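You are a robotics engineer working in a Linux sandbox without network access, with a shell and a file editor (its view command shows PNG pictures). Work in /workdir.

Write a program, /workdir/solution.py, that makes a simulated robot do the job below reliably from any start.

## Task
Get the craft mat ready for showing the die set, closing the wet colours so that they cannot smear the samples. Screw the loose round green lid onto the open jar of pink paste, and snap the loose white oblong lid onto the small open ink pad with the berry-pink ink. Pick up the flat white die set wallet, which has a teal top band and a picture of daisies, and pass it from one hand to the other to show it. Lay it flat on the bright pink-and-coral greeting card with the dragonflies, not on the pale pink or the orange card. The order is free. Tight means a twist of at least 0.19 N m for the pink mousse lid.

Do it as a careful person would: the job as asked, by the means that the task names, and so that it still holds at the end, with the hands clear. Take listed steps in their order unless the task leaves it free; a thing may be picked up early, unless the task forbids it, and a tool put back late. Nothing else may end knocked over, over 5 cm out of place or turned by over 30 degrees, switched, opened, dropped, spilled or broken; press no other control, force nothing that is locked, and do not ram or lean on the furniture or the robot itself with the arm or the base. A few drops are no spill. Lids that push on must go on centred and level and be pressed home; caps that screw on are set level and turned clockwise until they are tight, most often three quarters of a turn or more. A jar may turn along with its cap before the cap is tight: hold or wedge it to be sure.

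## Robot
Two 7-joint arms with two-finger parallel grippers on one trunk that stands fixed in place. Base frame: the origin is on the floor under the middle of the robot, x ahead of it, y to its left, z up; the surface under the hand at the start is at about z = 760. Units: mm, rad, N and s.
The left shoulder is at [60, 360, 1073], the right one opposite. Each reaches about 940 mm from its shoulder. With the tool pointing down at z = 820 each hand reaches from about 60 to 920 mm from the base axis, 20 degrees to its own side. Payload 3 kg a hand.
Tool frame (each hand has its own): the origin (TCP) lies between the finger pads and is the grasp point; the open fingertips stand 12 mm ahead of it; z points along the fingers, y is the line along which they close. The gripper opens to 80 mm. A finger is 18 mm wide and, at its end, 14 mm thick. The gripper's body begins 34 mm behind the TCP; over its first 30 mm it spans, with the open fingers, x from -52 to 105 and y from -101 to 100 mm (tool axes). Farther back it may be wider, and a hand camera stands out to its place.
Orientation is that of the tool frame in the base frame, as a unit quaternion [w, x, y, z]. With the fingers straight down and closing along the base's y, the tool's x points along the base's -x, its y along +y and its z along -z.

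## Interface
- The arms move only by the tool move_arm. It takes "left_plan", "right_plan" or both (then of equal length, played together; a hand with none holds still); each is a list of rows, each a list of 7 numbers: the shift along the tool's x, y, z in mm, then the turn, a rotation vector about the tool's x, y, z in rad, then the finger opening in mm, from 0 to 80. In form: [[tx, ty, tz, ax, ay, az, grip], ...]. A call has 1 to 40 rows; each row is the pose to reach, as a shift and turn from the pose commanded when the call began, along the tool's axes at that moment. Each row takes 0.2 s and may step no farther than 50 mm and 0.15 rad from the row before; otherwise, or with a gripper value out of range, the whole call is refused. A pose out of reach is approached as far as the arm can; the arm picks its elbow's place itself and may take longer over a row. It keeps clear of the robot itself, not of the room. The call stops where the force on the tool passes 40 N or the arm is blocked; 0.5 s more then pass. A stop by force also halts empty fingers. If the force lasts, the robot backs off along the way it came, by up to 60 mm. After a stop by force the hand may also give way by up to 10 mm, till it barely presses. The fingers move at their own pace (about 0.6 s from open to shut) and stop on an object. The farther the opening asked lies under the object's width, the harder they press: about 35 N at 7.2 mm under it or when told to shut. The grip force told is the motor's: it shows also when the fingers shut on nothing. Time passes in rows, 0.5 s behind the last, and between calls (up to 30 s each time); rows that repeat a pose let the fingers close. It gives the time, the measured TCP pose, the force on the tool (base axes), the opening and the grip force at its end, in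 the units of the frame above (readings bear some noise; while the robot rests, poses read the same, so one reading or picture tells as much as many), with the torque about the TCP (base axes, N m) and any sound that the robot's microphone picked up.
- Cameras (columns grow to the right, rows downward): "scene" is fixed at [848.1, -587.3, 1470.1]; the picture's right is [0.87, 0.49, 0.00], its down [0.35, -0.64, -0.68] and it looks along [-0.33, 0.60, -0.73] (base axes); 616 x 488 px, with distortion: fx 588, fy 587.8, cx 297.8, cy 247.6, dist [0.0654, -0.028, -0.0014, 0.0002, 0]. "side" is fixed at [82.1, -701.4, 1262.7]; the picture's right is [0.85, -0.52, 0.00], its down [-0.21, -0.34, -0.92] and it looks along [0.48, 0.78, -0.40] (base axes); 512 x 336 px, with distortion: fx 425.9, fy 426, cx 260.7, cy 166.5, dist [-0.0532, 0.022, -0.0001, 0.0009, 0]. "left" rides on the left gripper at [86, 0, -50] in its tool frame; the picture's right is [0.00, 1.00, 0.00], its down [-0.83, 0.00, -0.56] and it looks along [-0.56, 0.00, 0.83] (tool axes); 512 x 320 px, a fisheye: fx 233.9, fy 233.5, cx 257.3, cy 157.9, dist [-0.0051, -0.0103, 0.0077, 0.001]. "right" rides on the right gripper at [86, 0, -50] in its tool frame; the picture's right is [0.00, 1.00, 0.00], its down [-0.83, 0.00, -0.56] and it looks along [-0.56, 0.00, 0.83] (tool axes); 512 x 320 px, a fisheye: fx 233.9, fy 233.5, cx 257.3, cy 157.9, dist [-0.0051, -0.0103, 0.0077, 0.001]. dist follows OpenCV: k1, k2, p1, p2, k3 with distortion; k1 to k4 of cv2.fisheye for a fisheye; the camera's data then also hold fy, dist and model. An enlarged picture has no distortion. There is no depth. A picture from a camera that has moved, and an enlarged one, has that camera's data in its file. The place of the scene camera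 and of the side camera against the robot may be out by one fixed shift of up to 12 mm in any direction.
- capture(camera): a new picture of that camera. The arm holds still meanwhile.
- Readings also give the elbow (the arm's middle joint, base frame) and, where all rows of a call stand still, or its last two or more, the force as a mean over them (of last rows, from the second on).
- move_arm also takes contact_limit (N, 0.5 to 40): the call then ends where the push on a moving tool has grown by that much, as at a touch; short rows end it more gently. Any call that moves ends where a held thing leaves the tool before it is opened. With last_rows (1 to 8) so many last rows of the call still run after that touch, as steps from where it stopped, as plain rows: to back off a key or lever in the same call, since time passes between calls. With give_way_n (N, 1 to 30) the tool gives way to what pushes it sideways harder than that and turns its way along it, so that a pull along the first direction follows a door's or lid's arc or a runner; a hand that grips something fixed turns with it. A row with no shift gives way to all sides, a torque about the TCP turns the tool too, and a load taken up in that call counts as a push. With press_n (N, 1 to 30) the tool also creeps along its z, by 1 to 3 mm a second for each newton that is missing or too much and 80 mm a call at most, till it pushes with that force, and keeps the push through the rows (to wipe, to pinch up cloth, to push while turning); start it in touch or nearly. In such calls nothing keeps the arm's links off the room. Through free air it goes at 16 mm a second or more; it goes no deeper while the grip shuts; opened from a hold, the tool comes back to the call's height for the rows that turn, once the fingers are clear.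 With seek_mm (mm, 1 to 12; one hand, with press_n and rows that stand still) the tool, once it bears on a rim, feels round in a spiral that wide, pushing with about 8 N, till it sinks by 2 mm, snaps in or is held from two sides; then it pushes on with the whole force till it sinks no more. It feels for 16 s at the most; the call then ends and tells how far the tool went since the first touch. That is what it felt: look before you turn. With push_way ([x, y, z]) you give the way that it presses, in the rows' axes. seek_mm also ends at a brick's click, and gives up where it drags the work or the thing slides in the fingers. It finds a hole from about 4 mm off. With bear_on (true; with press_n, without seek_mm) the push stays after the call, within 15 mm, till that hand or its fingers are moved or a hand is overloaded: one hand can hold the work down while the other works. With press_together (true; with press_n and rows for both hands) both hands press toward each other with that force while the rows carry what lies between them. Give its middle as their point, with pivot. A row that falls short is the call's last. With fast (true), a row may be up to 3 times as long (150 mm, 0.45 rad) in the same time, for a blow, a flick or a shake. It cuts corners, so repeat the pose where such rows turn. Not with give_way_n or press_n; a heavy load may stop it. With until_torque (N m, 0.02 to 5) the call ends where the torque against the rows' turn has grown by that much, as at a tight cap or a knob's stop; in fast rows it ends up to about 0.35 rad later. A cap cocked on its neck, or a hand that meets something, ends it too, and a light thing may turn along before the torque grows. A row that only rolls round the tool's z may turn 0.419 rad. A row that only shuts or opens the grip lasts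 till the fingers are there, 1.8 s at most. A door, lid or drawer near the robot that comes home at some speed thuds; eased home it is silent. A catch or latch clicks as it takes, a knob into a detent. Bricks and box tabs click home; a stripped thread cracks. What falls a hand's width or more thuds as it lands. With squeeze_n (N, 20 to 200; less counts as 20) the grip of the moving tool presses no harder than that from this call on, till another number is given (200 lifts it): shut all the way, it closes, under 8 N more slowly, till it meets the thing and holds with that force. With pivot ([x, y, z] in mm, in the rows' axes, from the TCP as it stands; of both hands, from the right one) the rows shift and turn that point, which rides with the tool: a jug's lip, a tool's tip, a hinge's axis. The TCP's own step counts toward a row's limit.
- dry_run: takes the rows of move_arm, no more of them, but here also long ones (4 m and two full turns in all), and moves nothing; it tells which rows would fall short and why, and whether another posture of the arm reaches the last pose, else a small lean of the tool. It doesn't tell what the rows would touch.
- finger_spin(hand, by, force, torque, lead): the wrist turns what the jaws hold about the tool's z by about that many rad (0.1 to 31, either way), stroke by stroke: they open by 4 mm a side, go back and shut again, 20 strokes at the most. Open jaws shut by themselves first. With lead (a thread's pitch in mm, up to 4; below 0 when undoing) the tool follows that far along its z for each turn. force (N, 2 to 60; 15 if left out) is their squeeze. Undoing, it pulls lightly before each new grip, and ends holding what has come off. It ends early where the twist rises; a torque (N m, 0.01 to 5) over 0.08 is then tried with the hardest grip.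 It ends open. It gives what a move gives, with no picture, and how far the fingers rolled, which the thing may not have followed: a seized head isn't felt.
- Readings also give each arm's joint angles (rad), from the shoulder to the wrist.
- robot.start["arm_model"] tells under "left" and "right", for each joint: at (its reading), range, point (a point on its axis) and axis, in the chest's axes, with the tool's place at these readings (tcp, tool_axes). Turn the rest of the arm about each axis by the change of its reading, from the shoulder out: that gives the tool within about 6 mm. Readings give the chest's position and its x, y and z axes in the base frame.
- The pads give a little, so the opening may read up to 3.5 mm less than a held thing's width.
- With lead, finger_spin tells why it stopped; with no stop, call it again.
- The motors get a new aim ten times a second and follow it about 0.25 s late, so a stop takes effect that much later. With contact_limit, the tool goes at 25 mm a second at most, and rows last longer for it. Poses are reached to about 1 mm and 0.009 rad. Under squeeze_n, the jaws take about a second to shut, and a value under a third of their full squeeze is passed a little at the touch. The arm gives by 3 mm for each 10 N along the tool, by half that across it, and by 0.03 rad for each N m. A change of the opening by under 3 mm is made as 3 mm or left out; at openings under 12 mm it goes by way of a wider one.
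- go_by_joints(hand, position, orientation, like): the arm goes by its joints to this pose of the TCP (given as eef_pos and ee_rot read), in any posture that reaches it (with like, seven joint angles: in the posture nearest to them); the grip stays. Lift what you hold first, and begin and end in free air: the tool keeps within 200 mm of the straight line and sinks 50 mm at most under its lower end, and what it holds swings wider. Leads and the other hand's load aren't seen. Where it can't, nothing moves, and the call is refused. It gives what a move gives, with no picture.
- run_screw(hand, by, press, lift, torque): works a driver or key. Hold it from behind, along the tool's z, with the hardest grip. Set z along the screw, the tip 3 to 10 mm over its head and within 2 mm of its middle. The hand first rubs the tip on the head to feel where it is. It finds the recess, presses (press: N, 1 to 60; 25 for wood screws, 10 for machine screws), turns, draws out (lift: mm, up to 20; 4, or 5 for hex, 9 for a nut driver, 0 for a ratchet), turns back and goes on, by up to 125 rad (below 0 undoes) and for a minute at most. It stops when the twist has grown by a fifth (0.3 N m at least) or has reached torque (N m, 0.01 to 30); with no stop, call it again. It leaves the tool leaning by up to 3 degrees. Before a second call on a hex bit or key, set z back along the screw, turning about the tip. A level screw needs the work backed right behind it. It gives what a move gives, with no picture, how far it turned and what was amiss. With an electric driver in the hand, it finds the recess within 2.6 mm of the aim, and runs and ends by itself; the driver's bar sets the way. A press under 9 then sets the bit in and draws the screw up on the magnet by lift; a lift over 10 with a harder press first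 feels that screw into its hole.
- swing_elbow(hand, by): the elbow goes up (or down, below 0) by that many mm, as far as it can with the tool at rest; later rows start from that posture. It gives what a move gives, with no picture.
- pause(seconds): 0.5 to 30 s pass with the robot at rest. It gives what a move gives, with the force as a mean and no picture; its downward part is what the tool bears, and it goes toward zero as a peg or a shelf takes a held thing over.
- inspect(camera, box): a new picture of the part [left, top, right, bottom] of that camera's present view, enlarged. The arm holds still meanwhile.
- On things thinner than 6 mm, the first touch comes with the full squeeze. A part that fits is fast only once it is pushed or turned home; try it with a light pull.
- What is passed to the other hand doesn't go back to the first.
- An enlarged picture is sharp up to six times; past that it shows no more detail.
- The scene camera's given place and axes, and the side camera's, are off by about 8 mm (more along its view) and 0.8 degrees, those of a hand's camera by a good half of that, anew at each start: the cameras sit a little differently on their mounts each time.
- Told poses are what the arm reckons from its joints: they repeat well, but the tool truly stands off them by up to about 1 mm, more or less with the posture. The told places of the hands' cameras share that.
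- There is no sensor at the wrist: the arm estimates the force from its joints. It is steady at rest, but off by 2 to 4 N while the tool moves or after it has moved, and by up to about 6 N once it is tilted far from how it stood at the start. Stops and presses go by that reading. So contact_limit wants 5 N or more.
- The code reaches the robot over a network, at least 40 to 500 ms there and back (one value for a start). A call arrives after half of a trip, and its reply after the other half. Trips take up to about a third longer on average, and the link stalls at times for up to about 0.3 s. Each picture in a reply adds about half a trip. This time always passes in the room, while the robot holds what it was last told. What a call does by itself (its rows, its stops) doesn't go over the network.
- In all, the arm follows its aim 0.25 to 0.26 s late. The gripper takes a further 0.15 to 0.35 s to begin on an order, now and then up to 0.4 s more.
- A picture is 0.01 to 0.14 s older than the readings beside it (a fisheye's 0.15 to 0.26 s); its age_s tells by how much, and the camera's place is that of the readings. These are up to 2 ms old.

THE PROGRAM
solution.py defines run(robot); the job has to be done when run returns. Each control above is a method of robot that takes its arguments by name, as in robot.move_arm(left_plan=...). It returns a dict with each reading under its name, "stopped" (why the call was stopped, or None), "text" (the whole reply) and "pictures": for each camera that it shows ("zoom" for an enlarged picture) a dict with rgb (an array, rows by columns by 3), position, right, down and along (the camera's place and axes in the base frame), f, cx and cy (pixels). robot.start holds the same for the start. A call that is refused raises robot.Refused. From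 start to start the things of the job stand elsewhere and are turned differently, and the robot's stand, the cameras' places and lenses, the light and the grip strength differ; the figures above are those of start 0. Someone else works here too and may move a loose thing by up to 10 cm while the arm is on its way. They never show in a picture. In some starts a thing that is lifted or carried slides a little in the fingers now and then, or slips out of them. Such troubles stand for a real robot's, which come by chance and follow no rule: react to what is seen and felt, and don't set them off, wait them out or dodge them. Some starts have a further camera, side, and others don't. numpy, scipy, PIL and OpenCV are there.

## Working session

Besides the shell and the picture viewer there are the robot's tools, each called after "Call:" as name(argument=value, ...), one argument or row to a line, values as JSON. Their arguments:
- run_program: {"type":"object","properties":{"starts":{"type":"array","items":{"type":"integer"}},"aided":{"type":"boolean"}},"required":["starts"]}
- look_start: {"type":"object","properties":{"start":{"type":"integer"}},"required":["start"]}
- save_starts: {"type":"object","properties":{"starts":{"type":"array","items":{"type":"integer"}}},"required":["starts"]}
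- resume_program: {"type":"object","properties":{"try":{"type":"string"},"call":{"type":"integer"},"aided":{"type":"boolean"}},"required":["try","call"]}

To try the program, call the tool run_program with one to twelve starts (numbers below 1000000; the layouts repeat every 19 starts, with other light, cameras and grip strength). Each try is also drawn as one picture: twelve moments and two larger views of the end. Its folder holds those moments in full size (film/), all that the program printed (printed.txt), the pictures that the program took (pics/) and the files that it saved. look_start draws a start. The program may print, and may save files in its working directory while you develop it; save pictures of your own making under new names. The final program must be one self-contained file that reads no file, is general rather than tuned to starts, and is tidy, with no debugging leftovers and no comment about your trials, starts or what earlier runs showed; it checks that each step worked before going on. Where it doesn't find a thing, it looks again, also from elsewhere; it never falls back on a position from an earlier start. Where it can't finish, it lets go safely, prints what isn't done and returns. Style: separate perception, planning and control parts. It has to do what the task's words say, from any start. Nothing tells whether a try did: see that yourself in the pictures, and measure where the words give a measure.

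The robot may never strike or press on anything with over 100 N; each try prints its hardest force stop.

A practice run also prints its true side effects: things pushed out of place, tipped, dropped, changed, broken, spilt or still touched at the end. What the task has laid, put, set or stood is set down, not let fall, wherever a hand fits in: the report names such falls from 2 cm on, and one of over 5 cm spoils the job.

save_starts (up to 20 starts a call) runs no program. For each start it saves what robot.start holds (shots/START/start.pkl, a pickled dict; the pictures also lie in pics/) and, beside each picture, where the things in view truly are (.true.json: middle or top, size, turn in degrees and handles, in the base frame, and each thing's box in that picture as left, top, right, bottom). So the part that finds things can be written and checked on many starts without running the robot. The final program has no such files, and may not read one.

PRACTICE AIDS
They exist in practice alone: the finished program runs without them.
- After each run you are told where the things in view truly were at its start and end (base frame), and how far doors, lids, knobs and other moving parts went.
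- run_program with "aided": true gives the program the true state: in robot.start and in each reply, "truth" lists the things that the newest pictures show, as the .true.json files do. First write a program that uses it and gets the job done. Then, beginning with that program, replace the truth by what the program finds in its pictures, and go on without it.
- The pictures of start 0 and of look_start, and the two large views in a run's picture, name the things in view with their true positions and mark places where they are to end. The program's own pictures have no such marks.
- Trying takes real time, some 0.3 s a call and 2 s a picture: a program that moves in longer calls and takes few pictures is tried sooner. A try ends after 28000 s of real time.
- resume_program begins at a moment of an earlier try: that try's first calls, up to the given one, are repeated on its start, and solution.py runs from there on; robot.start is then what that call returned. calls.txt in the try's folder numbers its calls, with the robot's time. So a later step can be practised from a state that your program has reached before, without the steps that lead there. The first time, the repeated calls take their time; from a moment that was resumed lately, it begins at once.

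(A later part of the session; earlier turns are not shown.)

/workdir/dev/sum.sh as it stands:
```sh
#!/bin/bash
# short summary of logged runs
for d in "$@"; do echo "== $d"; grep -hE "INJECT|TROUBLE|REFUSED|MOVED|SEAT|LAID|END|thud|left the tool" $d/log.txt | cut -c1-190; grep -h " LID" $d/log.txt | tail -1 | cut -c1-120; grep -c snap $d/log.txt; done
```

Call:
run_program(
  starts=[401,402,403,404,405,406,407,408,409,410],
)

```text
start 401: the program ran to its end; ended at 443 s after 239 calls; force stops 0; side effects: none; picture: runs/028_start401/film.png
truly, at the start (base frame, mm): pink mousse jar middle [783.0, -204.0, 784.0], turned -113.0 degrees; pink dye ink pad middle [539.0, -157.0, 773.0], turned -66.0 degrees; die set wallet middle [362.0, 130.0, 848.0], turned -90.0 degrees; dragonfly greeting card middle [646.0, 99.0, 769.0], turned -85.0 degrees; pink blending tool middle [580.0, -305.0, 796.0], turned -90.0 degrees; yellow blending tool middle [510.0, -305.0, 796.0], turned -90.0 degrees; die wallet cover middle [362.0, 130.0, 850.0], turned to -0.0 degrees (shut 0.0, open 178.0); white blending tool middle [650.0, -302.0, 796.0], turned -90.0 degrees; coral dye pad lid middle [556.0, -194.0, 778.0], turned -66.0 degrees; yellow pigment pad lid middle [669.0, -168.0, 815.0], turned -119.0 degrees; coral dye ink pad middle [556.0, -194.0, 773.0], turned -66.0 degrees; yellow pigment ink pad middle [669.0, -168.0, 809.0], turned -119.0 degrees; wooden stamp middle [550.0, -390.0, 772.0], turned -96.0 degrees; red pigment pad lid middle [670.0, -166.0, 797.0], turned -114.0 degrees; punch lever middle [699.0, -390.0, 807.0], turned to -0.0 degrees (shut 0.0, open 15.0); red pigment ink pad middle [670.0, -166.0, 791.0], turned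 -114.0 degrees
truly, at the end (base frame, mm): pink mousse jar middle [784.0, -203.0, 784.0], turned -156.0 degrees; pink dye ink pad middle [539.0, -157.0, 773.0], turned -66.0 degrees; die set wallet middle [646.0, 94.0, 775.0], turned -86.0 degrees; dragonfly greeting card middle [646.0, 99.0, 770.0], turned -85.0 degrees; wooden stamp middle [485.0, -405.0, 772.0], turned -82.0 degrees; yellow blending tool middle [510.0, -305.0, 796.0], turned -90.0 degrees; wooden stamp middle [550.0, -390.0, 772.0], turned -96.0 degrees; pink blending tool middle [580.0, -305.0, 796.0], turned -90.0 degrees; peach card blank front middle [560.0, 515.0, 764.0], turned to 2.4 degrees (shut 0.0, open 178.0); peach card blank middle [560.0, 515.0, 760.0], turned -92.0 degrees; cream card panel middle [545.0, -535.0, 760.0], turned -87.0 degrees; leaf folder flap middle [607.0, 289.0, 769.0], turned to -0.0 degrees (shut 0.0, open 178.0); leaf embossing folder middle [607.0, 289.0, 767.0], turned -59.0 degrees; white blending tool middle [650.0, -302.0, 796.0], turned -90.0 degrees; coral dye pad lid middle [556.0, -194.0, 778.0], turned -66.0 degrees; punch lever middle [699.0, -390.0, 807.0], turned to -0.0 degrees (shut 0.0, open 15.0)
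truly, parts that move: die wallet cover turns from 0 (shut) to 178 (open) degrees: -0 at the start, -0.1 to -0 on the way, -0 at the end; punch lever turns from 0 (shut) to 15 (open) degrees: -0 at the start, -0 to -0 on the way, -0 at the end; dragonfly greeting card front turns from 0 (shut) to 178 (open) degrees: -0 at the start, -0 to -0 on the way, -0 at the end; flower folder flap turns from 0 (shut) to 178 (open) degrees: -0 at the start, -0 to -0 on the way, -0 at the end; orange card flap turns from 0 (shut) to 178 (open) degrees: -0 at the start, -0 to -0 on the way, -0 at the end; leaf folder flap turns from 0 (shut) to 178 (open) degrees: -0 at the start, -0 to -0 on the way, -0 at the end; pale pink greeting card front turns from 0 (shut) to 178 (open) degrees: -0 at the start, -0 to -0 on the way, -0 at the end; peach card blank front turns from 0 (shut) to 178 (open) degrees: 2.4 at the start, 2.4 to 2.4 on the way, 2.4 at the end

start 402: the program ran to its end; ended at 371 s after 231 calls; force stops 0; side effects: none; picture: runs/028_start402/film.png
truly, at the start (base frame, mm): pink mousse jar middle [771.0, -224.0, 784.0], turned 90.0 degrees; pink dye ink pad middle [539.0, -157.0, 773.0], turned -66.0 degrees; die set wallet middle [362.0, 130.0, 848.0], turned -90.0 degrees; dragonfly greeting card middle [646.0, 99.0, 769.0], turned -85.0 degrees; yellow blending tool middle [510.0, -305.0, 796.0], turned -90.0 degrees; pink blending tool middle [580.0, -305.0, 796.0], turned -90.0 degrees; flower folder flap middle [639.0, 254.0, 774.0], turned to -0.0 degrees (shut 0.0, open 178.0); flower embossing folder middle [639.0, 254.0, 772.0], turned -68.0 degrees; leaf folder flap middle [607.0, 289.0, 769.0], turned to -0.0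 degrees (shut 0.0, open 178.0); leaf embossing folder middle [607.0, 289.0, 767.0], turned -59.0 degrees; wooden stamp middle [550.0, -390.0, 772.0], turned -96.0 degrees; white blending tool middle [650.0, -302.0, 796.0], turned -90.0 degrees; flower folder sleeve middle [669.0, 266.0, 773.0], turned -68.0 degrees; wooden stamp middle [485.0, -405.0, 772.0], turned -82.0 degrees; leaf folder sleeve middle [634.0, 305.0, 768.0], turned -59.0 degrees; dragonfly greeting card front middle [646.0, 99.0, 771.0], turned to -0.0 degrees (shut 0.0, open 178.0)
truly, at the end (base frame, mm): pink mousse jar middle [770.0, -224.0, 784.0], turned 67.0 degrees; pink dye ink pad middle [540.0, -156.0, 773.0], turned -66.0 degrees; die set wallet middle [647.0, 92.0, 775.0], turned -86.0 degrees; dragonfly greeting card middle [646.0, 99.0, 770.0], turned -84.0 degrees; wooden stamp middle [485.0, -405.0, 772.0], turned -82.0 degrees; yellow blending tool middle [510.0, -305.0, 796.0], turned -90.0 degrees; wooden stamp middle [550.0, -390.0, 772.0], turned -96.0 degrees; pink blending tool middle [580.0, -305.0, 796.0], turned -90.0 degrees; peach card blank front middle [560.0, 515.0, 764.0], turned to 2.4 degrees (shut 0.0, open 178.0); peach card blank middle [560.0, 515.0, 760.0], turned -92.0 degrees; cream card panel middle [545.0, -535.0, 760.0], turned -87.0 degrees; leaf folder flap middle [607.0, 289.0, 769.0], turned to -0.0 degrees (shut 0.0, open 178.0); leaf embossing folder middle [607.0, 289.0, 767.0], turned -59.0 degrees; white blending tool middle [650.0, -302.0, 796.0], turned -90.0 degrees; coral dye pad lid middle [556.0, -194.0, 778.0], turned -66.0 degrees; punch lever middle [699.0, -390.0, 807.0], turned to -0.0 degrees (shut 0.0, open 15.0)
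truly, parts that move: flower folder flap turns from 0 (shut) to 178 (open) degrees: -0 at the start, -0 to -0 on the way, -0 at the end; leaf folder flap turns from 0 (shut) to 178 (open) degrees: -0 at the start, -0 to -0 on the way, -0 at the end; dragonfly greeting card front turns from 0 (shut) to 178 (open) degrees: -0 at the start, -0 to -0 on the way, -0 at the end; die wallet cover turns from 0 (shut) to 178 (open) degrees: -0 at the start, -0 to -0 on the way, -0 at the end; punch lever turns from 0 (shut) to 15 (open) degrees: -0 at the start, -0 to -0 on the way, -0 at the end; pale pink greeting card front turns from 0 (shut) to 178 (open) degrees: -0 at the start, -0 to -0 on the way, -0 at the end; orange card flap turns from 0 (shut) to 178 (open) degrees: -0 at the start, -0 to -0 on the way, -0 at the end; peach card blank front turns from 0 (shut) to 178 (open) degrees: 2.4 at the start, 2.4 to 2.4 on the way, 2.4 at the end

start 403: the program ran to its end; ended at 383 s after 243 calls; force stops 0; side effects: none; picture: runs/028_start403/film.png
truly, at the start (base frame, mm): pink mousse jar middle [832.0, -103.0, 784.0], turned 1.0 degrees; pink dye ink pad middle [589.0, -107.0, 773.0], turned -66.0 degrees; die set wallet middle [412.0, 180.0, 848.0], turned -90.0 degrees; dragonfly greeting card middle [696.0, 149.0, 769.0], turned -85.0 degrees; die wallet cover middle [412.0, 180.0, 850.0], turned to -0.0 degrees (shut 0.0, open 178.0); wooden card rack middle [440.0, 180.0, 803.0], turned -90.0 degrees; pink blending tool middle [630.0, -255.0, 796.0], turned -90.0 degrees; white blending tool middle [700.0, -252.0, 796.0], turned -90.0 degrees; yellow blending tool middle [560.0, -255.0, 796.0], turned -90.0 degrees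; punch lever middle [749.0, -340.0, 807.0], turned to -0.0 degrees (shut 0.0, open 15.0); yellow pigment pad lid middle [720.0, -118.0, 815.0], turned -119.0 degrees; wooden stamp middle [600.0, -340.0, 772.0], turned -96.0 degrees; yellow pigment ink pad middle [720.0, -118.0, 809.0], turned -119.0 degrees; coral dye pad lid middle [606.0, -144.0, 778.0], turned -66.0 degrees; pink mousse lid middle [450.0, 0.0, 767.0], turned -90.0 degrees; red pigment pad lid middle [720.0, -116.0, 797.0], turned -114.0 degrees
truly, at the end (base frame, mm): pink mousse jar middle [832.0, -103.0, 784.0], turned 1.0 degrees; pink dye ink pad middle [589.0, -106.0, 773.0], turned -66.0 degrees; die set wallet middle [697.0, 144.0, 775.0], turned -86.0 degrees; dragonfly greeting card middle [696.0, 149.0, 770.0], turned -85.0 degrees; wooden stamp middle [535.0, -355.0, 772.0], turned -82.0 degrees; yellow blending tool middle [560.0, -255.0, 796.0], turned -90.0 degrees; wooden stamp middle [600.0, -340.0, 772.0], turned -96.0 degrees; cream card panel middle [595.0, -485.0, 760.0], turned -87.0 degrees; wooden card rack middle [440.0, 180.0, 803.0], turned -90.0 degrees; pink blending tool middle [630.0, -255.0, 796.0], turned -90.0 degrees; peach card blank front middle [610.0, 565.0, 764.0], turned to 2.4 degrees (shut 0.0, open 178.0); peach card blank middle [610.0, 565.0, 760.0], turned -92.0 degrees; leaf folder flap middle [657.0, 339.0, 769.0], turned to -0.0 degrees (shut 0.0, open 178.0); leaf embossing folder middle [657.0, 339.0, 767.0], turned -59.0 degrees; blue cleaning cloth middle [358.0, -692.0, 761.0], its own corners [[251.0, -595.0, 761.0], [259.0, -793.0, 761.0], [458.0, -785.0, 761.0], [450.0, -588.0, 761.0]], 100% lying open; flower folder flap middle [689.0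, 305.0, 774.0], turned to -0.0 degrees (shut 0.0, open 178.0)
truly, parts that move: die wallet cover turns from 0 (shut) to 178 (open) degrees: -0 at the start, -0 to -0 on the way, -0 at the end; punch lever turns from 0 (shut) to 15 (open) degrees: -0 at the start, -0 to -0 on the way, -0 at the end; dragonfly greeting card front turns from 0 (shut) to 178 (open) degrees: -0 at the start, -0 to -0 on the way, -0 at the end; leaf folder flap turns from 0 (shut) to 178 (open) degrees: -0 at the start, -0 to -0 on the way, -0 at the end; flower folder flap turns from 0 (shut) to 178 (open) degrees: -0 at the start, -0 to -0 on the way, -0 at the end; orange card flap turns from 0 (shut) to 178 (open) degrees: -0 at the start, -0 to -0 on the way, -0 at the end; white card blank front turns from 0 (shut) to 178 (open) degrees: 2.4 at the start, 2.4 to 2.4 on the way, 2.4 at the end; pale pink greeting card front turns from 0 (shut) to 178 (open) degrees: -0 at the start, -0 to -0 on the way, -0 at the end
Not done: screwing the lid tight on the jar (the right arm cannot reach its goal).

start 404: the program ran to its end; ended at 414 s after 237 calls; force stops 0; side effects: none; picture: runs/028_start404/film.png
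truly, at the start (base frame, mm): pink mousse jar middle [825.0, -208.0, 784.0], turned 16.0 degrees; pink dye ink pad middle [589.0, -157.0, 773.0], turned -66.0 degrees; die set wallet middle [412.0, 130.0, 848.0], turned -90.0 degrees; dragonfly greeting card middle [696.0, 99.0, 769.0], turned -85.0 degrees; yellow blending tool middle [560.0, -305.0, 796.0], turned -90.0 degrees; wooden stamp middle [535.0, -405.0, 772.0], turned -82.0 degrees; pink dye pad lid middle [450.0, -170.0, 766.0], turned -90.0 degrees; pink blending tool middle [630.0, -305.0, 796.0], turned -90.0 degrees; wooden stamp middle [600.0, -390.0, 772.0], turned -96.0 degrees; coral dye pad lid middle [606.0, -194.0, 778.0], turned -66.0 degrees; coral dye ink pad middle [606.0, -194.0, 773.0], turned -66.0 degrees; white blending tool middle [700.0, -302.0, 796.0], turned -90.0 degrees; dragonfly greeting card front middle [696.0, 99.0, 771.0], turned to -0.0 degrees (shut 0.0, open 178.0); flower folder flap middle [689.0, 254.0, 774.0], turned to -0.0 degrees (shut 0.0, open 178.0); flower embossing folder middle [689.0, 254.0, 772.0], turned -68.0 degrees; pink mousse lid middle [450.0, -50.0, 767.0], turned -90.0 degrees
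truly, at the end (base frame, mm): pink mousse jar middle [826.0, -208.0, 784.0], turned -23.0 degrees; pink dye ink pad middle [589.0, -157.0, 773.0], turned -66.0 degrees; die set wallet middle [698.0, 94.0, 775.0], turned -86.0 degrees; dragonfly greeting card middle [696.0, 99.0, 770.0], turned -84.0 degrees; wooden stamp middle [535.0, -405.0, 772.0], turned -82.0 degrees; yellow blending tool middle [560.0, -305.0, 796.0], turned -90.0 degrees; wooden stamp middle [600.0, -390.0, 772.0], turned -96.0 degrees; pink blending tool middle [630.0, -305.0, 796.0], turned -90.0 degrees; peach card blank front middle [610.0, 515.0, 764.0], turned to 2.4 degrees (shut 0.0, open 178.0); cream card panel middle [595.0, -535.0, 760.0], turned -87.0 degrees; peach card blank middle [610.0, 515.0, 760.0], turned -92.0 degrees; wooden card rack middle [440.0, 130.0, 803.0], turned -90.0 degrees; leaf folder flap middle [657.0, 289.0, 769.0], turned to -0.0 degrees (shut 0.0, open 178.0); leaf embossing folder middle [657.0, 289.0, 767.0], turned -59.0 degrees; coral dye pad lid middle [606.0, -194.0, 778.0], turned -66.0 degrees; white blending tool middle [700.0, -302.0, 796.0], turned -90.0 degrees
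truly, parts that move: dragonfly greeting card front turns from 0 (shut) to 178 (open) degrees: -0 at the start, -0 to -0 on the way, -0 at the end; flower folder flap turns from 0 (shut) to 178 (open) degrees: -0 at the start, -0 to -0 on the way, -0 at the end; leaf folder flap turns from 0 (shut) to 178 (open) degrees: -0 at the start, -0 to -0 on the way, -0 at the end; pale pink greeting card front turns from 0 (shut) to 178 (open) degrees: -0 at the start, -0 to -0 on the way, -0 at the end; die wallet cover turns from 0 (shut) to 178 (open) degrees: -0 at the start, -0.1 to -0 on the way, -0 at the end; orange card flap turns from 0 (shut) to 178 (open) degrees: -0 at the start, -0 to -0 on the way, -0 at the end; peach card blank front turns from 0 (shut) to 178 (open) degrees: 2.4 at the start, 2.4 to 2.4 on the way, 2.4 at the end; punch lever turns from 0 (shut) to 15 (open) degrees: -0 at the start, -0 to -0 on the way, -0 at the end

start 405: the program ran to its end; ended at 384 s after 221 calls; force stops 0; side effects: mousse pink was pushed out of place; card rack was pushed out of place; mousse pink/cap is still touched; die wallet was dragged, not carried; picture: runs/028_start405/film.png
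truly, at the start (base frame, mm): pink mousse jar middle [832.0, -60.0, 784.0], turned -138.0 degrees; pink dye ink pad middle [589.0, -57.0, 773.0], turned -66.0 degrees; die set wallet middle [413.0, 230.0, 848.0], turned -90.0 degrees; dragonfly greeting card middle [697.0, 199.0, 769.0], turned -85.0 degrees; die wallet cover middle [413.0, 230.0, 850.0], turned to -0.0 degrees (shut 0.0, open 178.0); yellow blending tool middle [560.0, -205.0, 796.0], turned -90.0 degrees; wooden card rack middle [440.0, 230.0, 803.0], turned -90.0 degrees; pink blending tool middle [630.0, -205.0, 796.0], turned -90.0 degrees; wooden stamp middle [600.0, -290.0, 772.0], turned -96.0 degrees; white blending tool middle [700.0, -202.0, 796.0], turned -90.0 degrees; wooden stamp middle [535.0, -305.0, 772.0], turned -82.0 degrees; coral dye pad lid middle [606.0, -94.0, 778.0], turned -66.0 degrees; punch lever middle [749.0, -290.0, 807.0], turned to -0.0 degrees (shut 0.0, open 15.0); coral dye ink pad middle [606.0, -94.0, 773.0], turned -66.0 degrees; yellow pigment pad lid middle [719.0, -68.0, 815.0], turned -119.0 degrees; yellow pigment ink pad middle [719.0, -68.0, 809.0], turned -119.0 degrees
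truly, at the end (base frame, mm): pink mousse jar middle [399.0, -420.0, 932.0], turned -139.0 degrees; pink dye ink pad middle [589.0, -56.0, 773.0], turned -67.0 degrees; die set wallet middle [422.0, 295.0, 848.0], turned -98.0 degrees; dragonfly greeting card middle [697.0, 199.0, 769.0], turned -85.0 degrees; pink mousse lid middle [399.0, -420.0, 950.0], turned -91.0 degrees; die wallet cover middle [422.0, 295.0, 850.0], turned to -0.0 degrees (shut 0.0, open 178.0); wooden stamp middle [535.0, -305.0, 772.0], turned -82.0 degrees; cream card panel middle [595.0, -435.0, 760.0], turned -87.0 degrees; blue cleaning cloth middle [358.0, -642.0, 761.0], its own corners [[251.0, -545.0, 761.0], [259.0, -743.0, 761.0], [458.0, -735.0, 761.0], [450.0, -538.0, 761.0]], 100% lying open; wooden stamp middle [600.0, -290.0, 772.0], turned -96.0 degrees; wooden card rack middle [446.0, 288.0, 803.0], turned -93.0 degrees; yellow blending tool middle [560.0, -205.0, 796.0], turned -90.0 degrees; white card blank front middle [585.0, -610.0, 764.0], turned to 2.4 degrees (shut 0.0, open 178.0); white card blank middle [585.0, -610.0, 760.0], turned -92.0 degrees; top tool chest drawer middle [491.0, -560.0, 658.0], slid to 0.0 (shut 0.0, open 495.0); pink blending tool middle [630.0, -205.0, 796.0], turned -90.0 degrees
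truly, parts that move: die wallet cover turns from 0 (shut) to 178 (open) degrees: -0 at the start, -0 to -0 on the way, -0 at the end; punch lever turns from 0 (shut) to 15 (open) degrees: -0 at the start, -0 to -0 on the way, -0 at the end; dragonfly greeting card front turns from 0 (shut) to 178 (open) degrees: -0 at the start, -0 to -0 on the way, -0 at the end; orange card flap turns from 0 (shut) to 178 (open) degrees: -0 at the start, -0 to -0 on the way, -0 at the end; leaf folder flap turns from 0 (shut) to 178 (open) degrees: -0 at the start, -0 to -0 on the way, -0 at the end; flower folder flap turns from 0 (shut) to 178 (open) degrees: -0 at the start, -0 to -0 on the way, -0 at the end; white card blank front turns from 0 (shut) to 178 (open) degrees: 2.4 at the start, 2.4 to 2.4 on the way, 2.4 at the end; pale pink greeting card front turns from 0 (shut) to 178 (open) degrees: -0 at the start, -0 to -0 on the way, -0 at the end
Not done: screwing the lid tight on the jar (the right arm cannot reach its goal).
Not done: showing the wallet and laying it on the card (no corner of the wallet stands free).

start 406: the program ran to its end; ended at 429 s after 238 calls; force stops 0; side effects: none; picture: runs/028_start406/film.png
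truly, at the start (base frame, mm): pink mousse jar middle [832.0, -172.0, 784.0], turned -16.0 degrees; pink dye ink pad middle [589.0, -107.0, 773.0], turned -66.0 degrees; die set wallet middle [412.0, 180.0, 848.0], turned -90.0 degrees; dragonfly greeting card middle [696.0, 149.0, 769.0], turned -85.0 degrees; die wallet cover middle [412.0, 180.0, 850.0], turned to -0.0 degrees (shut 0.0, open 178.0); pink blending tool middle [630.0, -255.0, 796.0], turned -90.0 degrees; white blending tool middle [700.0, -252.0, 796.0], turned -90.0 degrees; yellow blending tool middle [560.0, -255.0, 796.0], turned -90.0 degrees; wooden card rack middle [440.0, 180.0, 803.0], turned -90.0 degrees; flower folder flap middle [689.0, 304.0, 774.0], turned to -0.0 degrees (shut 0.0, open 178.0); flower embossing folder middle [689.0, 304.0, 772.0], turned -68.0 degrees; punch lever middle [749.0, -340.0, 807.0], turned to -0.0 degrees (shut 0.0, open 15.0); leaf folder flap middle [657.0, 339.0, 769.0], turned to -0.0 degrees (shut 0.0, open 178.0); yellow pigment pad lid middle [719.0, -118.0, 815.0], turned -119.0 degrees; leaf embossing folder middle [657.0, 339.0, 767.0], turned -59.0 degrees; dragonfly greeting card front middle [696.0, 149.0, 771.0], turned to -0.0 degrees (shut 0.0, open 178.0)
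truly, at the end (base frame, mm): pink mousse jar middle [833.0, -173.0, 784.0], turned -16.0 degrees; pink dye ink pad middle [590.0, -107.0, 773.0], turned -66.0 degrees; die set wallet middle [697.0, 142.0, 775.0], turned -86.0 degrees; dragonfly greeting card middle [696.0, 149.0, 770.0], turned -85.0 degrees; wooden stamp middle [535.0, -355.0, 772.0], turned -82.0 degrees; yellow blending tool middle [560.0, -255.0, 796.0], turned -90.0 degrees; wooden stamp middle [600.0, -340.0, 772.0], turned -96.0 degrees; cream card panel middle [595.0, -485.0, 760.0], turned -87.0 degrees; wooden card rack middle [440.0, 180.0, 803.0], turned -90.0 degrees; pink blending tool middle [630.0, -255.0, 796.0], turned -90.0 degrees; peach card blank front middle [610.0, 565.0, 764.0], turned to 2.4 degrees (shut 0.0, open 178.0); peach card blank middle [610.0, 565.0, 760.0], turned -92.0 degrees; leaf folder flap middle [657.0, 339.0, 769.0], turned to -0.0 degrees (shut 0.0, open 178.0); leaf embossing folder middle [657.0, 339.0, 767.0], turned -59.0 degrees; blue cleaning cloth middle [358.0, -692.0, 761.0], its own corners [[251.0, -595.0, 761.0], [259.0, -793.0, 761.0], [458.0, -785.0, 761.0], [450.0, -588.0, 761.0]], 100% lying open; flower folder flap middle [689.0, 304.0, 774.0], turned to -0.0 degrees (shut 0.0, open 178.0)
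truly, parts that move: die wallet cover turns from 0 (shut) to 178 (open) degrees: -0 at the start, -0 to -0 on the way, -0 at the end; flower folder flap turns from 0 (shut) to 178 (open) degrees: -0 at the start, -0 to -0 on the way, -0 at the end; punch lever turns from 0 (shut) to 15 (open) degrees: -0 at the start, -0 to -0 on the way, -0 at the end; leaf folder flap turns from 0 (shut) to 178 (open) degrees: -0 at the start, -0 to -0 on the way, -0 at the end; dragonfly greeting card front turns from 0 (shut) to 178 (open) degrees: -0 at the start, -0 to -0 on the way, -0 at the end; orange card flap turns from 0 (shut) to 178 (open) degrees: -0 at the start, -0 to -0 on the way, -0 at the end; white card blank front turns from 0 (shut) to 178 (open) degrees: 2.4 at the start, 2.4 to 2.4 on the way, 2.4 at the end; pale pink greeting card front turns from 0 (shut) to 178 (open) degrees: -0 at the start, -0 to -0 on the way, -0 at the end
Not done: screwing the lid tight on the jar (the right arm cannot reach its goal).

start 407: the program ran to its end; ended at 293 s after 182 calls; force stops 0; side effects: none; picture: runs/028_start407/film.png
truly, at the start (base frame, mm): pink mousse jar middle [853.0, -82.0, 784.0], turned -99.0 degrees; pink dye ink pad middle [589.0, -107.0, 773.0], turned -66.0 degrees; die set wallet middle [412.0, 180.0, 848.0], turned -90.0 degrees; dragonfly greeting card middle [696.0, 149.0, 769.0], turned -85.0 degrees; yellow pigment pad lid middle [719.0, -118.0, 815.0], turned -119.0 degrees; pink blending tool middle [630.0, -255.0, 796.0], turned -90.0 degrees; yellow pigment ink pad middle [719.0, -118.0, 809.0], turned -119.0 degrees; yellow blending tool middle [560.0, -255.0, 796.0], turned -90.0 degrees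; white blending tool middle [700.0, -252.0, 796.0], turned -90.0 degrees; coral dye pad lid middle [606.0, -144.0, 778.0], turned -66.0 degrees; red pigment pad lid middle [720.0, -116.0, 797.0], turned -114.0 degrees; coral dye ink pad middle [606.0, -144.0, 773.0], turned -66.0 degrees; red pigment ink pad middle [720.0, -116.0, 791.0], turned -114.0 degrees; green pigment pad lid middle [718.0, -113.0, 779.0], turned -112.0 degrees; green pigment ink pad middle [718.0, -113.0, 773.0], turned -112.0 degrees; punch lever middle [749.0, -340.0, 807.0], turned to -0.0 degrees (shut 0.0, open 15.0)
truly, at the end (base frame, mm): pink mousse jar middle [853.0, -82.0, 784.0], turned -99.0 degrees; pink dye ink pad middle [590.0, -106.0, 773.0], turned -66.0 degrees; die set wallet middle [696.0, 144.0, 775.0], turned -86.0 degrees; dragonfly greeting card middle [696.0, 149.0, 770.0], turned -85.0 degrees; wooden stamp middle [535.0, -355.0, 772.0], turned -82.0 degrees; yellow blending tool middle [560.0, -255.0, 796.0], turned -90.0 degrees; wooden stamp middle [600.0, -340.0, 772.0], turned -96.0 degrees; wooden card rack middle [440.0, 180.0, 803.0], turned -90.0 degrees; cream card panel middle [595.0, -485.0, 760.0], turned -87.0 degrees; pink blending tool middle [630.0, -255.0, 796.0], turned -90.0 degrees; peach card blank front middle [610.0, 565.0, 764.0], turned to 2.4 degrees (shut 0.0, open 178.0); peach card blank middle [610.0, 565.0, 760.0], turned -92.0 degrees; leaf folder flap middle [657.0, 339.0, 769.0], turned to -0.0 degrees (shut 0.0, open 178.0); leaf embossing folder middle [657.0, 339.0, 767.0], turned -59.0 degrees; blue cleaning cloth middle [358.0, -692.0, 761.0], its own corners [[251.0, -595.0, 761.0], [259.0, -793.0, 761.0], [458.0, -785.0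, 761.0], [450.0, -588.0, 761.0]], 100% lying open; flower folder flap middle [689.0, 304.0, 774.0], turned to -0.0 degrees (shut 0.0, open 178.0)
truly, parts that move: punch lever turns from 0 (shut) to 15 (open) degrees: -0 at the start, -0 to -0 on the way, -0 at the end; die wallet cover turns from 0 (shut) to 178 (open) degrees: -0 at the start, -0.1 to -0 on the way, -0 at the end; flower folder flap turns from 0 (shut) to 178 (open) degrees: -0 at the start, -0 to -0 on the way, -0 at the end; dragonfly greeting card front turns from 0 (shut) to 178 (open) degrees: -0 at the start, -0 to -0 on the way, -0 at the end; leaf folder flap turns from 0 (shut) to 178 (open) degrees: -0 at the start, -0 to -0 on the way, -0 at the end; white card blank front turns from 0 (shut) to 178 (open) degrees: 2.4 at the start, 2.4 to 2.4 on the way, 2.4 at the end; pale pink greeting card front turns from 0 (shut) to 178 (open) degrees: -0 at the start, -0 to -0 on the way, -0 at the end; orange card flap turns from 0 (shut) to 178 (open) degrees: -0 at the start, -0 to -0 on the way, -0 at the end
Not done: screwing the lid tight on the jar (the right arm cannot reach its goal).

start 408: the program ran to its end; ended at 431 s after 247 calls; force stops 0; side effects: none; picture: runs/028_start408/film.png
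truly, at the start (base frame, mm): pink mousse jar middle [836.0, -92.0, 784.0], turned 30.0 degrees; pink dye ink pad middle [589.0, -107.0, 773.0], turned -66.0 degrees; die set wallet middle [412.0, 180.0, 848.0], turned -90.0 degrees; dragonfly greeting card middle [696.0, 149.0, 769.0], turned -85.0 degrees; pink blending tool middle [630.0, -255.0, 796.0], turned -90.0 degrees; yellow blending tool middle [560.0, -255.0, 796.0], turned -90.0 degrees; yellow pigment pad lid middle [720.0, -118.0, 815.0], turned -119.0 degrees; coral dye pad lid middle [606.0, -144.0, 778.0], turned -66.0 degrees; yellow pigment ink pad middle [720.0, -118.0, 809.0], turned -119.0 degrees; coral dye ink pad middle [606.0, -144.0, 773.0], turned -66.0 degrees; white blending tool middle [700.0, -252.0, 796.0], turned -90.0 degrees; red pigment pad lid middle [720.0, -116.0, 797.0], turned -114.0 degrees; red pigment ink pad middle [720.0, -116.0, 791.0], turned -114.0 degrees; green pigment pad lid middle [718.0, -113.0, 779.0], turned -112.0 degrees; green pigment ink pad middle [718.0, -113.0, 773.0], turned -112.0 degrees; wooden stamp middle [600.0, -340.0, 772.0], turned -96.0 degrees
truly, at the end (base frame, mm): pink mousse jar middle [837.0, -90.0, 784.0], turned 29.0 degrees; pink dye ink pad middle [589.0, -107.0, 773.0], turned -66.0 degrees; die set wallet middle [696.0, 143.0, 775.0], turned -86.0 degrees; dragonfly greeting card middle [696.0, 149.0, 770.0], turned -84.0 degrees; wooden stamp middle [535.0, -355.0, 772.0], turned -82.0 degrees; yellow blending tool middle [560.0, -255.0, 796.0], turned -90.0 degrees; wooden stamp middle [600.0, -340.0, 772.0], turned -96.0 degrees; wooden card rack middle [440.0, 180.0, 803.0], turned -90.0 degrees; cream card panel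 middle [595.0, -485.0, 760.0], turned -87.0 degrees; pink blending tool middle [630.0, -255.0, 796.0], turned -90.0 degrees; peach card blank front middle [610.0, 565.0, 764.0], turned to 2.4 degrees (shut 0.0, open 178.0); peach card blank middle [610.0, 565.0, 760.0], turned -92.0 degrees; leaf folder flap middle [657.0, 339.0, 769.0], turned to -0.0 degrees (shut 0.0, open 178.0); leaf embossing folder middle [657.0, 339.0, 767.0], turned -59.0 degrees; blue cleaning cloth middle [358.0, -692.0, 761.0], its own corners [[251.0, -595.0, 761.0], [259.0, -793.0, 761.0], [458.0, -785.0, 761.0], [450.0, -588.0, 761.0]], 100% lying open; flower folder flap middle [689.0, 305.0, 774.0], turned to -0.0 degrees (shut 0.0, open 178.0)
truly, parts that move: flower folder flap turns from 0 (shut) to 178 (open) degrees: -0 at the start, -0 to -0 on the way, -0 at the end; dragonfly greeting card front turns from 0 (shut) to 178 (open) degrees: -0 at the start, -0 to -0 on the way, -0 at the end; leaf folder flap turns from 0 (shut) to 178 (open) degrees: -0 at the start, -0 to -0 on the way, -0 at the end; die wallet cover turns from 0 (shut) to 178 (open) degrees: -0 at the start, -0 to -0 on the way, -0 at the end; white card blank front turns from 0 (shut) to 178 (open) degrees: 2.4 at the start, 2.4 to 2.4 on the way, 2.4 at the end; pale pink greeting card front turns from 0 (shut) to 178 (open) degrees: -0 at the start, -0 to -0 on the way, -0 at the end; orange card flap turns from 0 (shut) to 178 (open) degrees: -0 at the start, -0 to -0 on the way, -0 at the end; peach card blank front turns from 0 (shut) to 178 (open) degrees: 2.4 at the start, 2.4 to 2.4 on the way, 2.4 at the end
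Not done: screwing the lid tight on the jar (the right arm cannot reach its goal).

start 409: the program ran to its end; ended at 385 s after 236 calls; force stops 0; side effects: none; picture: runs/028_start409/film.png
truly, at the start (base frame, mm): pink mousse jar middle [787.0, -90.0, 784.0], turned 29.0 degrees; pink dye ink pad middle [539.0, -107.0, 773.0], turned -66.0 degrees; die set wallet middle [362.0, 180.0, 848.0], turned -90.0 degrees; dragonfly greeting card middle [646.0, 149.0, 769.0], turned -85.0 degrees; die wallet cover middle [362.0, 180.0, 850.0], turned to -0.0 degrees (shut 0.0, open 178.0); wooden card rack middle [390.0, 180.0, 803.0], turned -90.0 degrees; punch lever middle [699.0, -340.0, 807.0], turned to -0.0 degrees (shut 0.0, open 15.0); pink blending tool middle [580.0, -255.0, 796.0], turned -90.0 degrees; white blending tool middle [650.0, -252.0, 796.0], turned -90.0 degrees; wooden stamp middle [550.0, -340.0, 772.0], turned -96.0 degrees; yellow blending tool middle [510.0, -255.0, 796.0], turned -90.0 degrees; flower punch middle [700.0, -340.0, 778.0], turned -90.0 degrees; wooden stamp middle [485.0, -355.0, 772.0], turned -82.0 degrees; dragonfly greeting card front middle [646.0, 149.0, 771.0], turned to -0.0 degrees (shut 0.0, open 178.0); yellow pigment pad lid middle [669.0, -118.0, 815.0], turned -119.0 degrees; pencil middle [685.0, -470.0, 764.0], turned -86.0 degrees
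truly, at the end (base frame, mm): pink mousse jar middle [788.0, -89.0, 784.0], turned -11.0 degrees; pink dye ink pad middle [539.0, -106.0, 773.0], turned -66.0 degrees; die set wallet middle [648.0, 143.0, 775.0], turned -86.0 degrees; dragonfly greeting card middle [646.0, 149.0, 770.0], turned -85.0 degrees; wooden stamp middle [485.0, -355.0, 772.0], turned -82.0 degrees; wooden stamp middle [550.0, -340.0, 772.0], turned -96.0 degrees; yellow blending tool middle [510.0, -255.0, 796.0], turned -90.0 degrees; cream card panel middle [545.0, -485.0, 760.0], turned -87.0 degrees; wooden card rack middle [390.0, 180.0, 803.0], turned -90.0 degrees; pink blending tool middle [580.0, -255.0, 796.0], turned -90.0 degrees; leaf folder flap middle [607.0, 339.0, 769.0], turned to -0.0 degrees (shut 0.0, open 178.0); peach card blank front middle [560.0, 565.0, 764.0], turned to 2.4 degrees (shut 0.0, open 178.0); leaf embossing folder middle [607.0, 339.0, 767.0], turned -59.0 degrees; peach card blank middle [560.0, 565.0, 760.0], turned -92.0 degrees; leaf folder sleeve middle [634.0, 355.0, 768.0], turned -59.0 degrees; flower folder flap middle [639.0, 304.0, 774.0], turned to -0.0 degrees (shut 0.0, open 178.0)
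truly, parts that move: die wallet cover turns from 0 (shut) to 178 (open) degrees: -0 at the start, -0 to -0 on the way, -0 at the end; punch lever turns from 0 (shut) to 15 (open) degrees: -0 at the start, -0 to -0 on the way, -0 at the end; dragonfly greeting card front turns from 0 (shut) to 178 (open) degrees: -0 at the start, -0 to -0 on the way, -0 at the end; flower folder flap turns from 0 (shut) to 178 (open) degrees: -0 at the start, -0 to -0 on the way, -0 at the end; leaf folder flap turns from 0 (shut) to 178 (open) degrees: -0 at the start, -0 to -0 on the way, -0 at the end; orange card flap turns from 0 (shut) to 178 (open) degrees: -0 at the start, -0 to -0 on the way, -0 at the end; white card blank front turns from 0 (shut) to 178 (open) degrees: 2.4 at the start, 2.4 to 2.4 on the way, 2.4 at the end; pale pink greeting card front turns from 0 (shut) to 178 (open) degrees: -0 at the start, -0 to -0 on the way, -0 at the end

start 410: the program ran to its end; ended at 437 s after 248 calls; force stops 0; side effects: none; picture: runs/028_start410/film.png
truly, at the start (base frame, mm): pink mousse jar middle [822.0, -119.0, 784.0], turned 173.0 degrees; pink dye ink pad middle [589.0, -57.0, 773.0], turned -66.0 degrees; die set wallet middle [413.0, 230.0, 848.0], turned -90.0 degrees; dragonfly greeting card middle [697.0, 199.0, 769.0], turned -85.0 degrees; yellow blending tool middle [560.0, -205.0, 796.0], turned -90.0 degrees; wooden stamp middle [535.0, -305.0, 772.0], turned -82.0 degrees; pink blending tool middle [630.0, -205.0, 796.0], turned -90.0 degrees; wooden stamp middle [600.0, -290.0, 772.0], turned -96.0 degrees; coral dye pad lid middle [606.0, -94.0, 778.0], turned -66.0 degrees; coral dye ink pad middle [606.0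, -94.0, 773.0], turned -66.0 degrees; pink dye pad lid middle [450.0, -70.0, 766.0], turned -90.0 degrees; die wallet cover middle [413.0, 230.0, 850.0], turned to -0.0 degrees (shut 0.0, open 178.0); white blending tool middle [700.0, -202.0, 796.0], turned -90.0 degrees; leaf folder flap middle [657.0, 389.0, 769.0], turned to -0.0 degrees (shut 0.0, open 178.0); flower folder flap middle [689.0, 354.0, 774.0], turned to -0.0 degrees (shut 0.0, open 178.0); leaf embossing folder middle [657.0, 389.0, 767.0], turned -59.0 degrees
truly, at the end (base frame, mm): pink mousse jar middle [822.0, -119.0, 784.0], turned 131.0 degrees; pink dye ink pad middle [590.0, -56.0, 773.0], turned -66.0 degrees; die set wallet middle [698.0, 192.0, 775.0], turned -86.0 degrees; dragonfly greeting card middle [696.0, 199.0, 770.0], turned -84.0 degrees; wooden card rack middle [440.0, 230.0, 803.0], turned -90.0 degrees; wooden stamp middle [535.0, -305.0, 772.0], turned -82.0 degrees; cream card panel middle [595.0, -435.0, 760.0], turned -87.0 degrees; wooden stamp middle [600.0, -290.0, 772.0], turned -96.0 degrees; blue cleaning cloth middle [358.0, -642.0, 761.0], its own corners [[251.0, -545.0, 761.0], [259.0, -743.0, 761.0], [458.0, -735.0, 761.0], [450.0, -538.0, 761.0]], 100% lying open; yellow blending tool middle [560.0, -205.0, 796.0], turned -90.0 degrees; leaf folder flap middle [657.0, 389.0, 769.0], turned to -0.0 degrees (shut 0.0, open 178.0); leaf embossing folder middle [657.0, 389.0, 767.0], turned -59.0 degrees; white card blank front middle [585.0, -610.0, 764.0], turned to 2.4 degrees (shut 0.0, open 178.0); white card blank middle [585.0, -610.0, 760.0], turned -92.0 degrees; flower folder flap middle [689.0, 354.0, 774.0], turned to -0.0 degrees (shut 0.0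, open 178.0); peach card blank front middle [610.0, 615.0, 764.0], turned to 2.4 degrees (shut 0.0, open 178.0)
truly, parts that move: die wallet cover turns from 0 (shut) to 178 (open) degrees: -0 at the start, -0.1 to -0 on the way, -0 at the end; leaf folder flap turns from 0 (shut) to 178 (open) degrees: -0 at the start, -0 to -0 on the way, -0 at the end; flower folder flap turns from 0 (shut) to 178 (open) degrees: -0 at the start, -0 to -0 on the way, -0 at the end; dragonfly greeting card front turns from 0 (shut) to 178 (open) degrees: -0 at the start, -0 to -0 on the way, -0 at the end; white card blank front turns from 0 (shut) to 178 (open) degrees: 2.4 at the start, 2.4 to 2.4 on the way, 2.4 at the end; orange card flap turns from 0 (shut) to 178 (open) degrees: -0 at the start, -0 to -0 on the way, -0 at the end; pale pink greeting card front turns from 0 (shut) to 178 (open) degrees: -0 at the start, -0 to -0 on the way, -0 at the end; peach card blank front turns from 0 (shut) to 178 (open) degrees: 2.4 at the start, 2.4 to 2.4 on the way, 2.4 at the end
```

```bash
cd /workdir; wc -l src/*.py; bash dev/sum.sh runs/028_* 2>&1 | head -150
```

```text
  116 src/a_geometry.py
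  308 src/b_perception.py
   99 src/c_things.py
   66 src/d_relief.py
   76 src/e_arm.py
  197 src/f_plan.py
  177 src/g_hand.py
  367 src/h_job.py
 1406 total
== runs/028_start401
 52  102.7 SEAT white lid [0.11 0.35 5.09] 0.1902939584192823
 81  149.6 SEAT green lid [-0.01  0.43  6.6 ] 0.2850004763830566
238  439.8 LAID <[647.7  94.3 777.3] yaw 5.0 tilt 1.8> <[645.6  99.7 774.7] yaw 5.2 tilt 0.0>
239  443.1 END 388
197  358.8 LID [0.33 1.45 3.83] sunk 2.8 twist 0.2
1
== runs/028_start402
 53   89.7 SEAT white lid [ 0.03 -0.05  5.26] 0.06262955263592995
 62   99.5 SEAT white lid [1.04 0.92 5.44] 0.09246291204371652
 76  127.5 MOVED open jar <[ 770.6 -223.9  795. ] yaw 0.1 tilt 0.0> <[ 770.7 -225.   802.1] yaw 0.8 tilt 0.0>
 94  141.9 SEAT green lid [ 0.22 -0.37  6.98] 0.2576022080202836
230  368.4 LAID <[648.1  91.1 776. ] yaw 4.9 tilt 2.5> <[645.9  98.1 774.1] yaw 5.1 tilt 0.0>
231  371.3 END 357
190  296.6 LID [-0.66  0.22  4.04] sunk 2.9 twist 0.21
1
== runs/028_start403
 53   91.5 SEAT white lid [0.19 0.14 5.07] 0.23752646253930873
 82  137.8 SEAT green lid [0.   0.51 6.84] 0.2328235996402678
 93  153.3 TROUBLE close_jar the right arm cannot reach its goal
112  181.3 TROUBLE close_jar the right arm cannot reach its goal
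133  211.4 TROUBLE close_jar the right arm cannot reach its goal
152  241.0 TROUBLE close_jar the right arm cannot reach its goal
171  269.2 TROUBLE close_jar the right arm cannot reach its goal
190  297.6 TROUBLE close_jar the right arm cannot reach its goal
242  380.4 LAID <[697.9 145.  776.2] yaw 5.0 tilt 2.0> <[696.9 150.1 773.8] yaw 5.4 tilt 0.0>
243  383.3 END 349
182  283.2 LID [0.51 0.63 6.7 ] sunk 0.1 twist 0.0
1
== runs/028_start404
 54   98.7 SEAT white lid [0.44 0.01 5.62] 0.2778837216262337
 81  139.3 SEAT green lid [0.1  0.4  6.56] 0.21652271898339162
236  410.6 LAID <[700.   94.2 777.9] yaw 4.9 tilt 2.0> <[698.5  97.  774.6] yaw 5.2 tilt 0.0>
237  414.0 END 385
196  336.1 LID [1.15 0.83 3.72] sunk 2.8 twist 0.22
1
== runs/028_start405
 54   98.3 SEAT white lid [-0.72 -0.03  5.36] 0.1378431450563891
 64  110.0 SEAT white lid [ 0.15 -0.13  5.5 ] 0.31138113011705226
 90  149.8 MOVED open jar <[832.8 -60.8 802.4] yaw -0.7 tilt 0.0> None
100  167.4 MOVED open jar <[785.6  43.9 803.3] yaw -0.0 tilt 0.0> None
111  186.3 TROUBLE close_jar the right arm cannot reach its goal
118  194.2 TROUBLE close_jar the right arm cannot reach its goal
125  202.1 TROUBLE close_jar the right arm cannot reach its goal
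132  211.4 TROUBLE let_go the right arm cannot reach its goal
136  215.6 TROUBLE close_jar the right arm cannot reach its goal
143  223.5 TROUBLE close_jar the right arm cannot reach its goal
150  231.4 TROUBLE close_jar the right arm cannot reach its goal
159  255.0 TROUBLE let_go something is in the right hand's way
168  276.6 TROUBLE show_wallet the right hand has missed the wallet
179  291.7 TROUBLE show_wallet the wallet has moved
194  314.8 TROUBLE show_wallet no corner of the wallet stands free
203  351.1 TROUBLE let_go something is in the right hand's way
203  351.1 TROUBLE show_wallet no corner of the wallet stands free
206  355.5 TROUBLE show_wallet no corner of the wallet stands free
209  359.9 TROUBLE show_wallet no corner of the wallet stands free
214  366.7 TROUBLE let_go something is in the right hand's way
221  384.2 END 410
1
== runs/028_start406
 53  100.7 SEAT white lid [ 0.41 -0.16  5.61] 0.06825664640058152
 82  154.6 SEAT green lid [ 0.23 -0.83  8.14] 0.2467419180121293
 93  173.5 TROUBLE close_jar the right arm cannot reach its goal
 99  181.3 TROUBLE recover the right arm cannot reach its goal
110  201.5 TROUBLE close_jar the right arm cannot reach its goal
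117  211.6 TROUBLE recover the right arm cannot reach its goal
128  231.6 TROUBLE close_jar the right arm cannot reach its goal
148  265.0 TROUBLE close_jar the right arm cannot reach its goal
168  297.7 TROUBLE close_jar the right arm cannot reach its goal
187  329.4 TROUBLE close_jar the right arm cannot reach its goal
237  425.1 LAID <[696.9 143.1 777.2] yaw 5.0 tilt 1.9> <[695.2 149.8 774.1] yaw 5.3 tilt 0.0>
238  428.5 END 337
179  312.6 LID [ 0.64 -0.11  7.69] sunk 0.4 twist 0.0
1
== runs/028_start407
 53   95.0 SEAT white lid [0.72 0.61 5.94] 0.250727024098457
 74  135.9 TROUBLE close_jar the right arm cannot reach its goal
 80  143.1 TROUBLE close_jar the right arm cannot reach its goal
 93  156.5 TROUBLE close_jar the right arm cannot reach its goal
 99  163.4 TROUBLE let_go the right arm cannot reach its goal
109  170.9 TROUBLE close_jar the right arm cannot reach its goal
124  184.6 TROUBLE close_jar the right arm cannot reach its goal
130  191.6 TROUBLE close_jar the right arm cannot reach its goal
181  290.2 LAID <[696.5 142.9 776.9] yaw 4.7 tilt 1.7> <[694.7 149.3 773. ] yaw 5.1 tilt 0.0>
182  293.4 END 290
1
== runs/028_start408
 53  100.9 SEAT white lid [-0.52 -0.74  5.61] 0.21231813321061202
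 83  156.2 SEAT green lid [ 0.14 -0.12  6.57] 0.21263395227628737
 93  173.8 TROUBLE close_jar the right arm cannot reach its goal
112  205.8 TROUBLE close_jar the right arm cannot reach its goal
136  242.5 TROUBLE close_jar the right arm cannot reach its goal
159  278.1 TROUBLE close_jar the right arm cannot reach its goal
172  297.4 TROUBLE close_jar the right arm cannot reach its goal
196  334.3 TROUBLE close_jar the right arm cannot reach its goal
246  427.7 LAID <[695.3 142.7 777.3] yaw 4.3 tilt 1.8> <[695.4 147.9 774.2] yaw 5.2 tilt 0.0>
247  431.1 END 361
186  315.4 LID [1.41 2.62 6.04] sunk 0.5 twist 0.0
1
== runs/028_start409
 55   91.6 SEAT white lid [-0.24  0.99  5.36] 0.34401900270377894
 82  128.9 SEAT green lid [ 0.27 -0.23  7.33] 0.13826927060386254
235  382.6 LAID <[649.8 141.  775.6] yaw 4.9 tilt 2.6> <[647.2 148.6 774.6] yaw 5.1 tilt 0.0>
236  385.3 END 340
195  311.4 LID [0.75 0.92 3.65] sunk 3.7 twist 0.22
1
== runs/028_start410
 54   98.6 SEAT white lid [-0.25  0.16  5.53] 0.23209600688506854
 63  110.3 SEAT white lid [0.55 0.94 5.54] 0.21085130313002717
 90  152.7 SEAT green lid [0.29 0.17 7.52] 0.23642853173141268
247  433.6 LAID <[699.  192.  776.4] yaw 5.0 tilt 2.4> <[695.4 198.6 774.1] yaw 5.3 tilt 0.0>
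248  436.8 END 375
207  356.0 LID [0.56 0.28 4.38] sunk 3.1 twist 0.22
1
```

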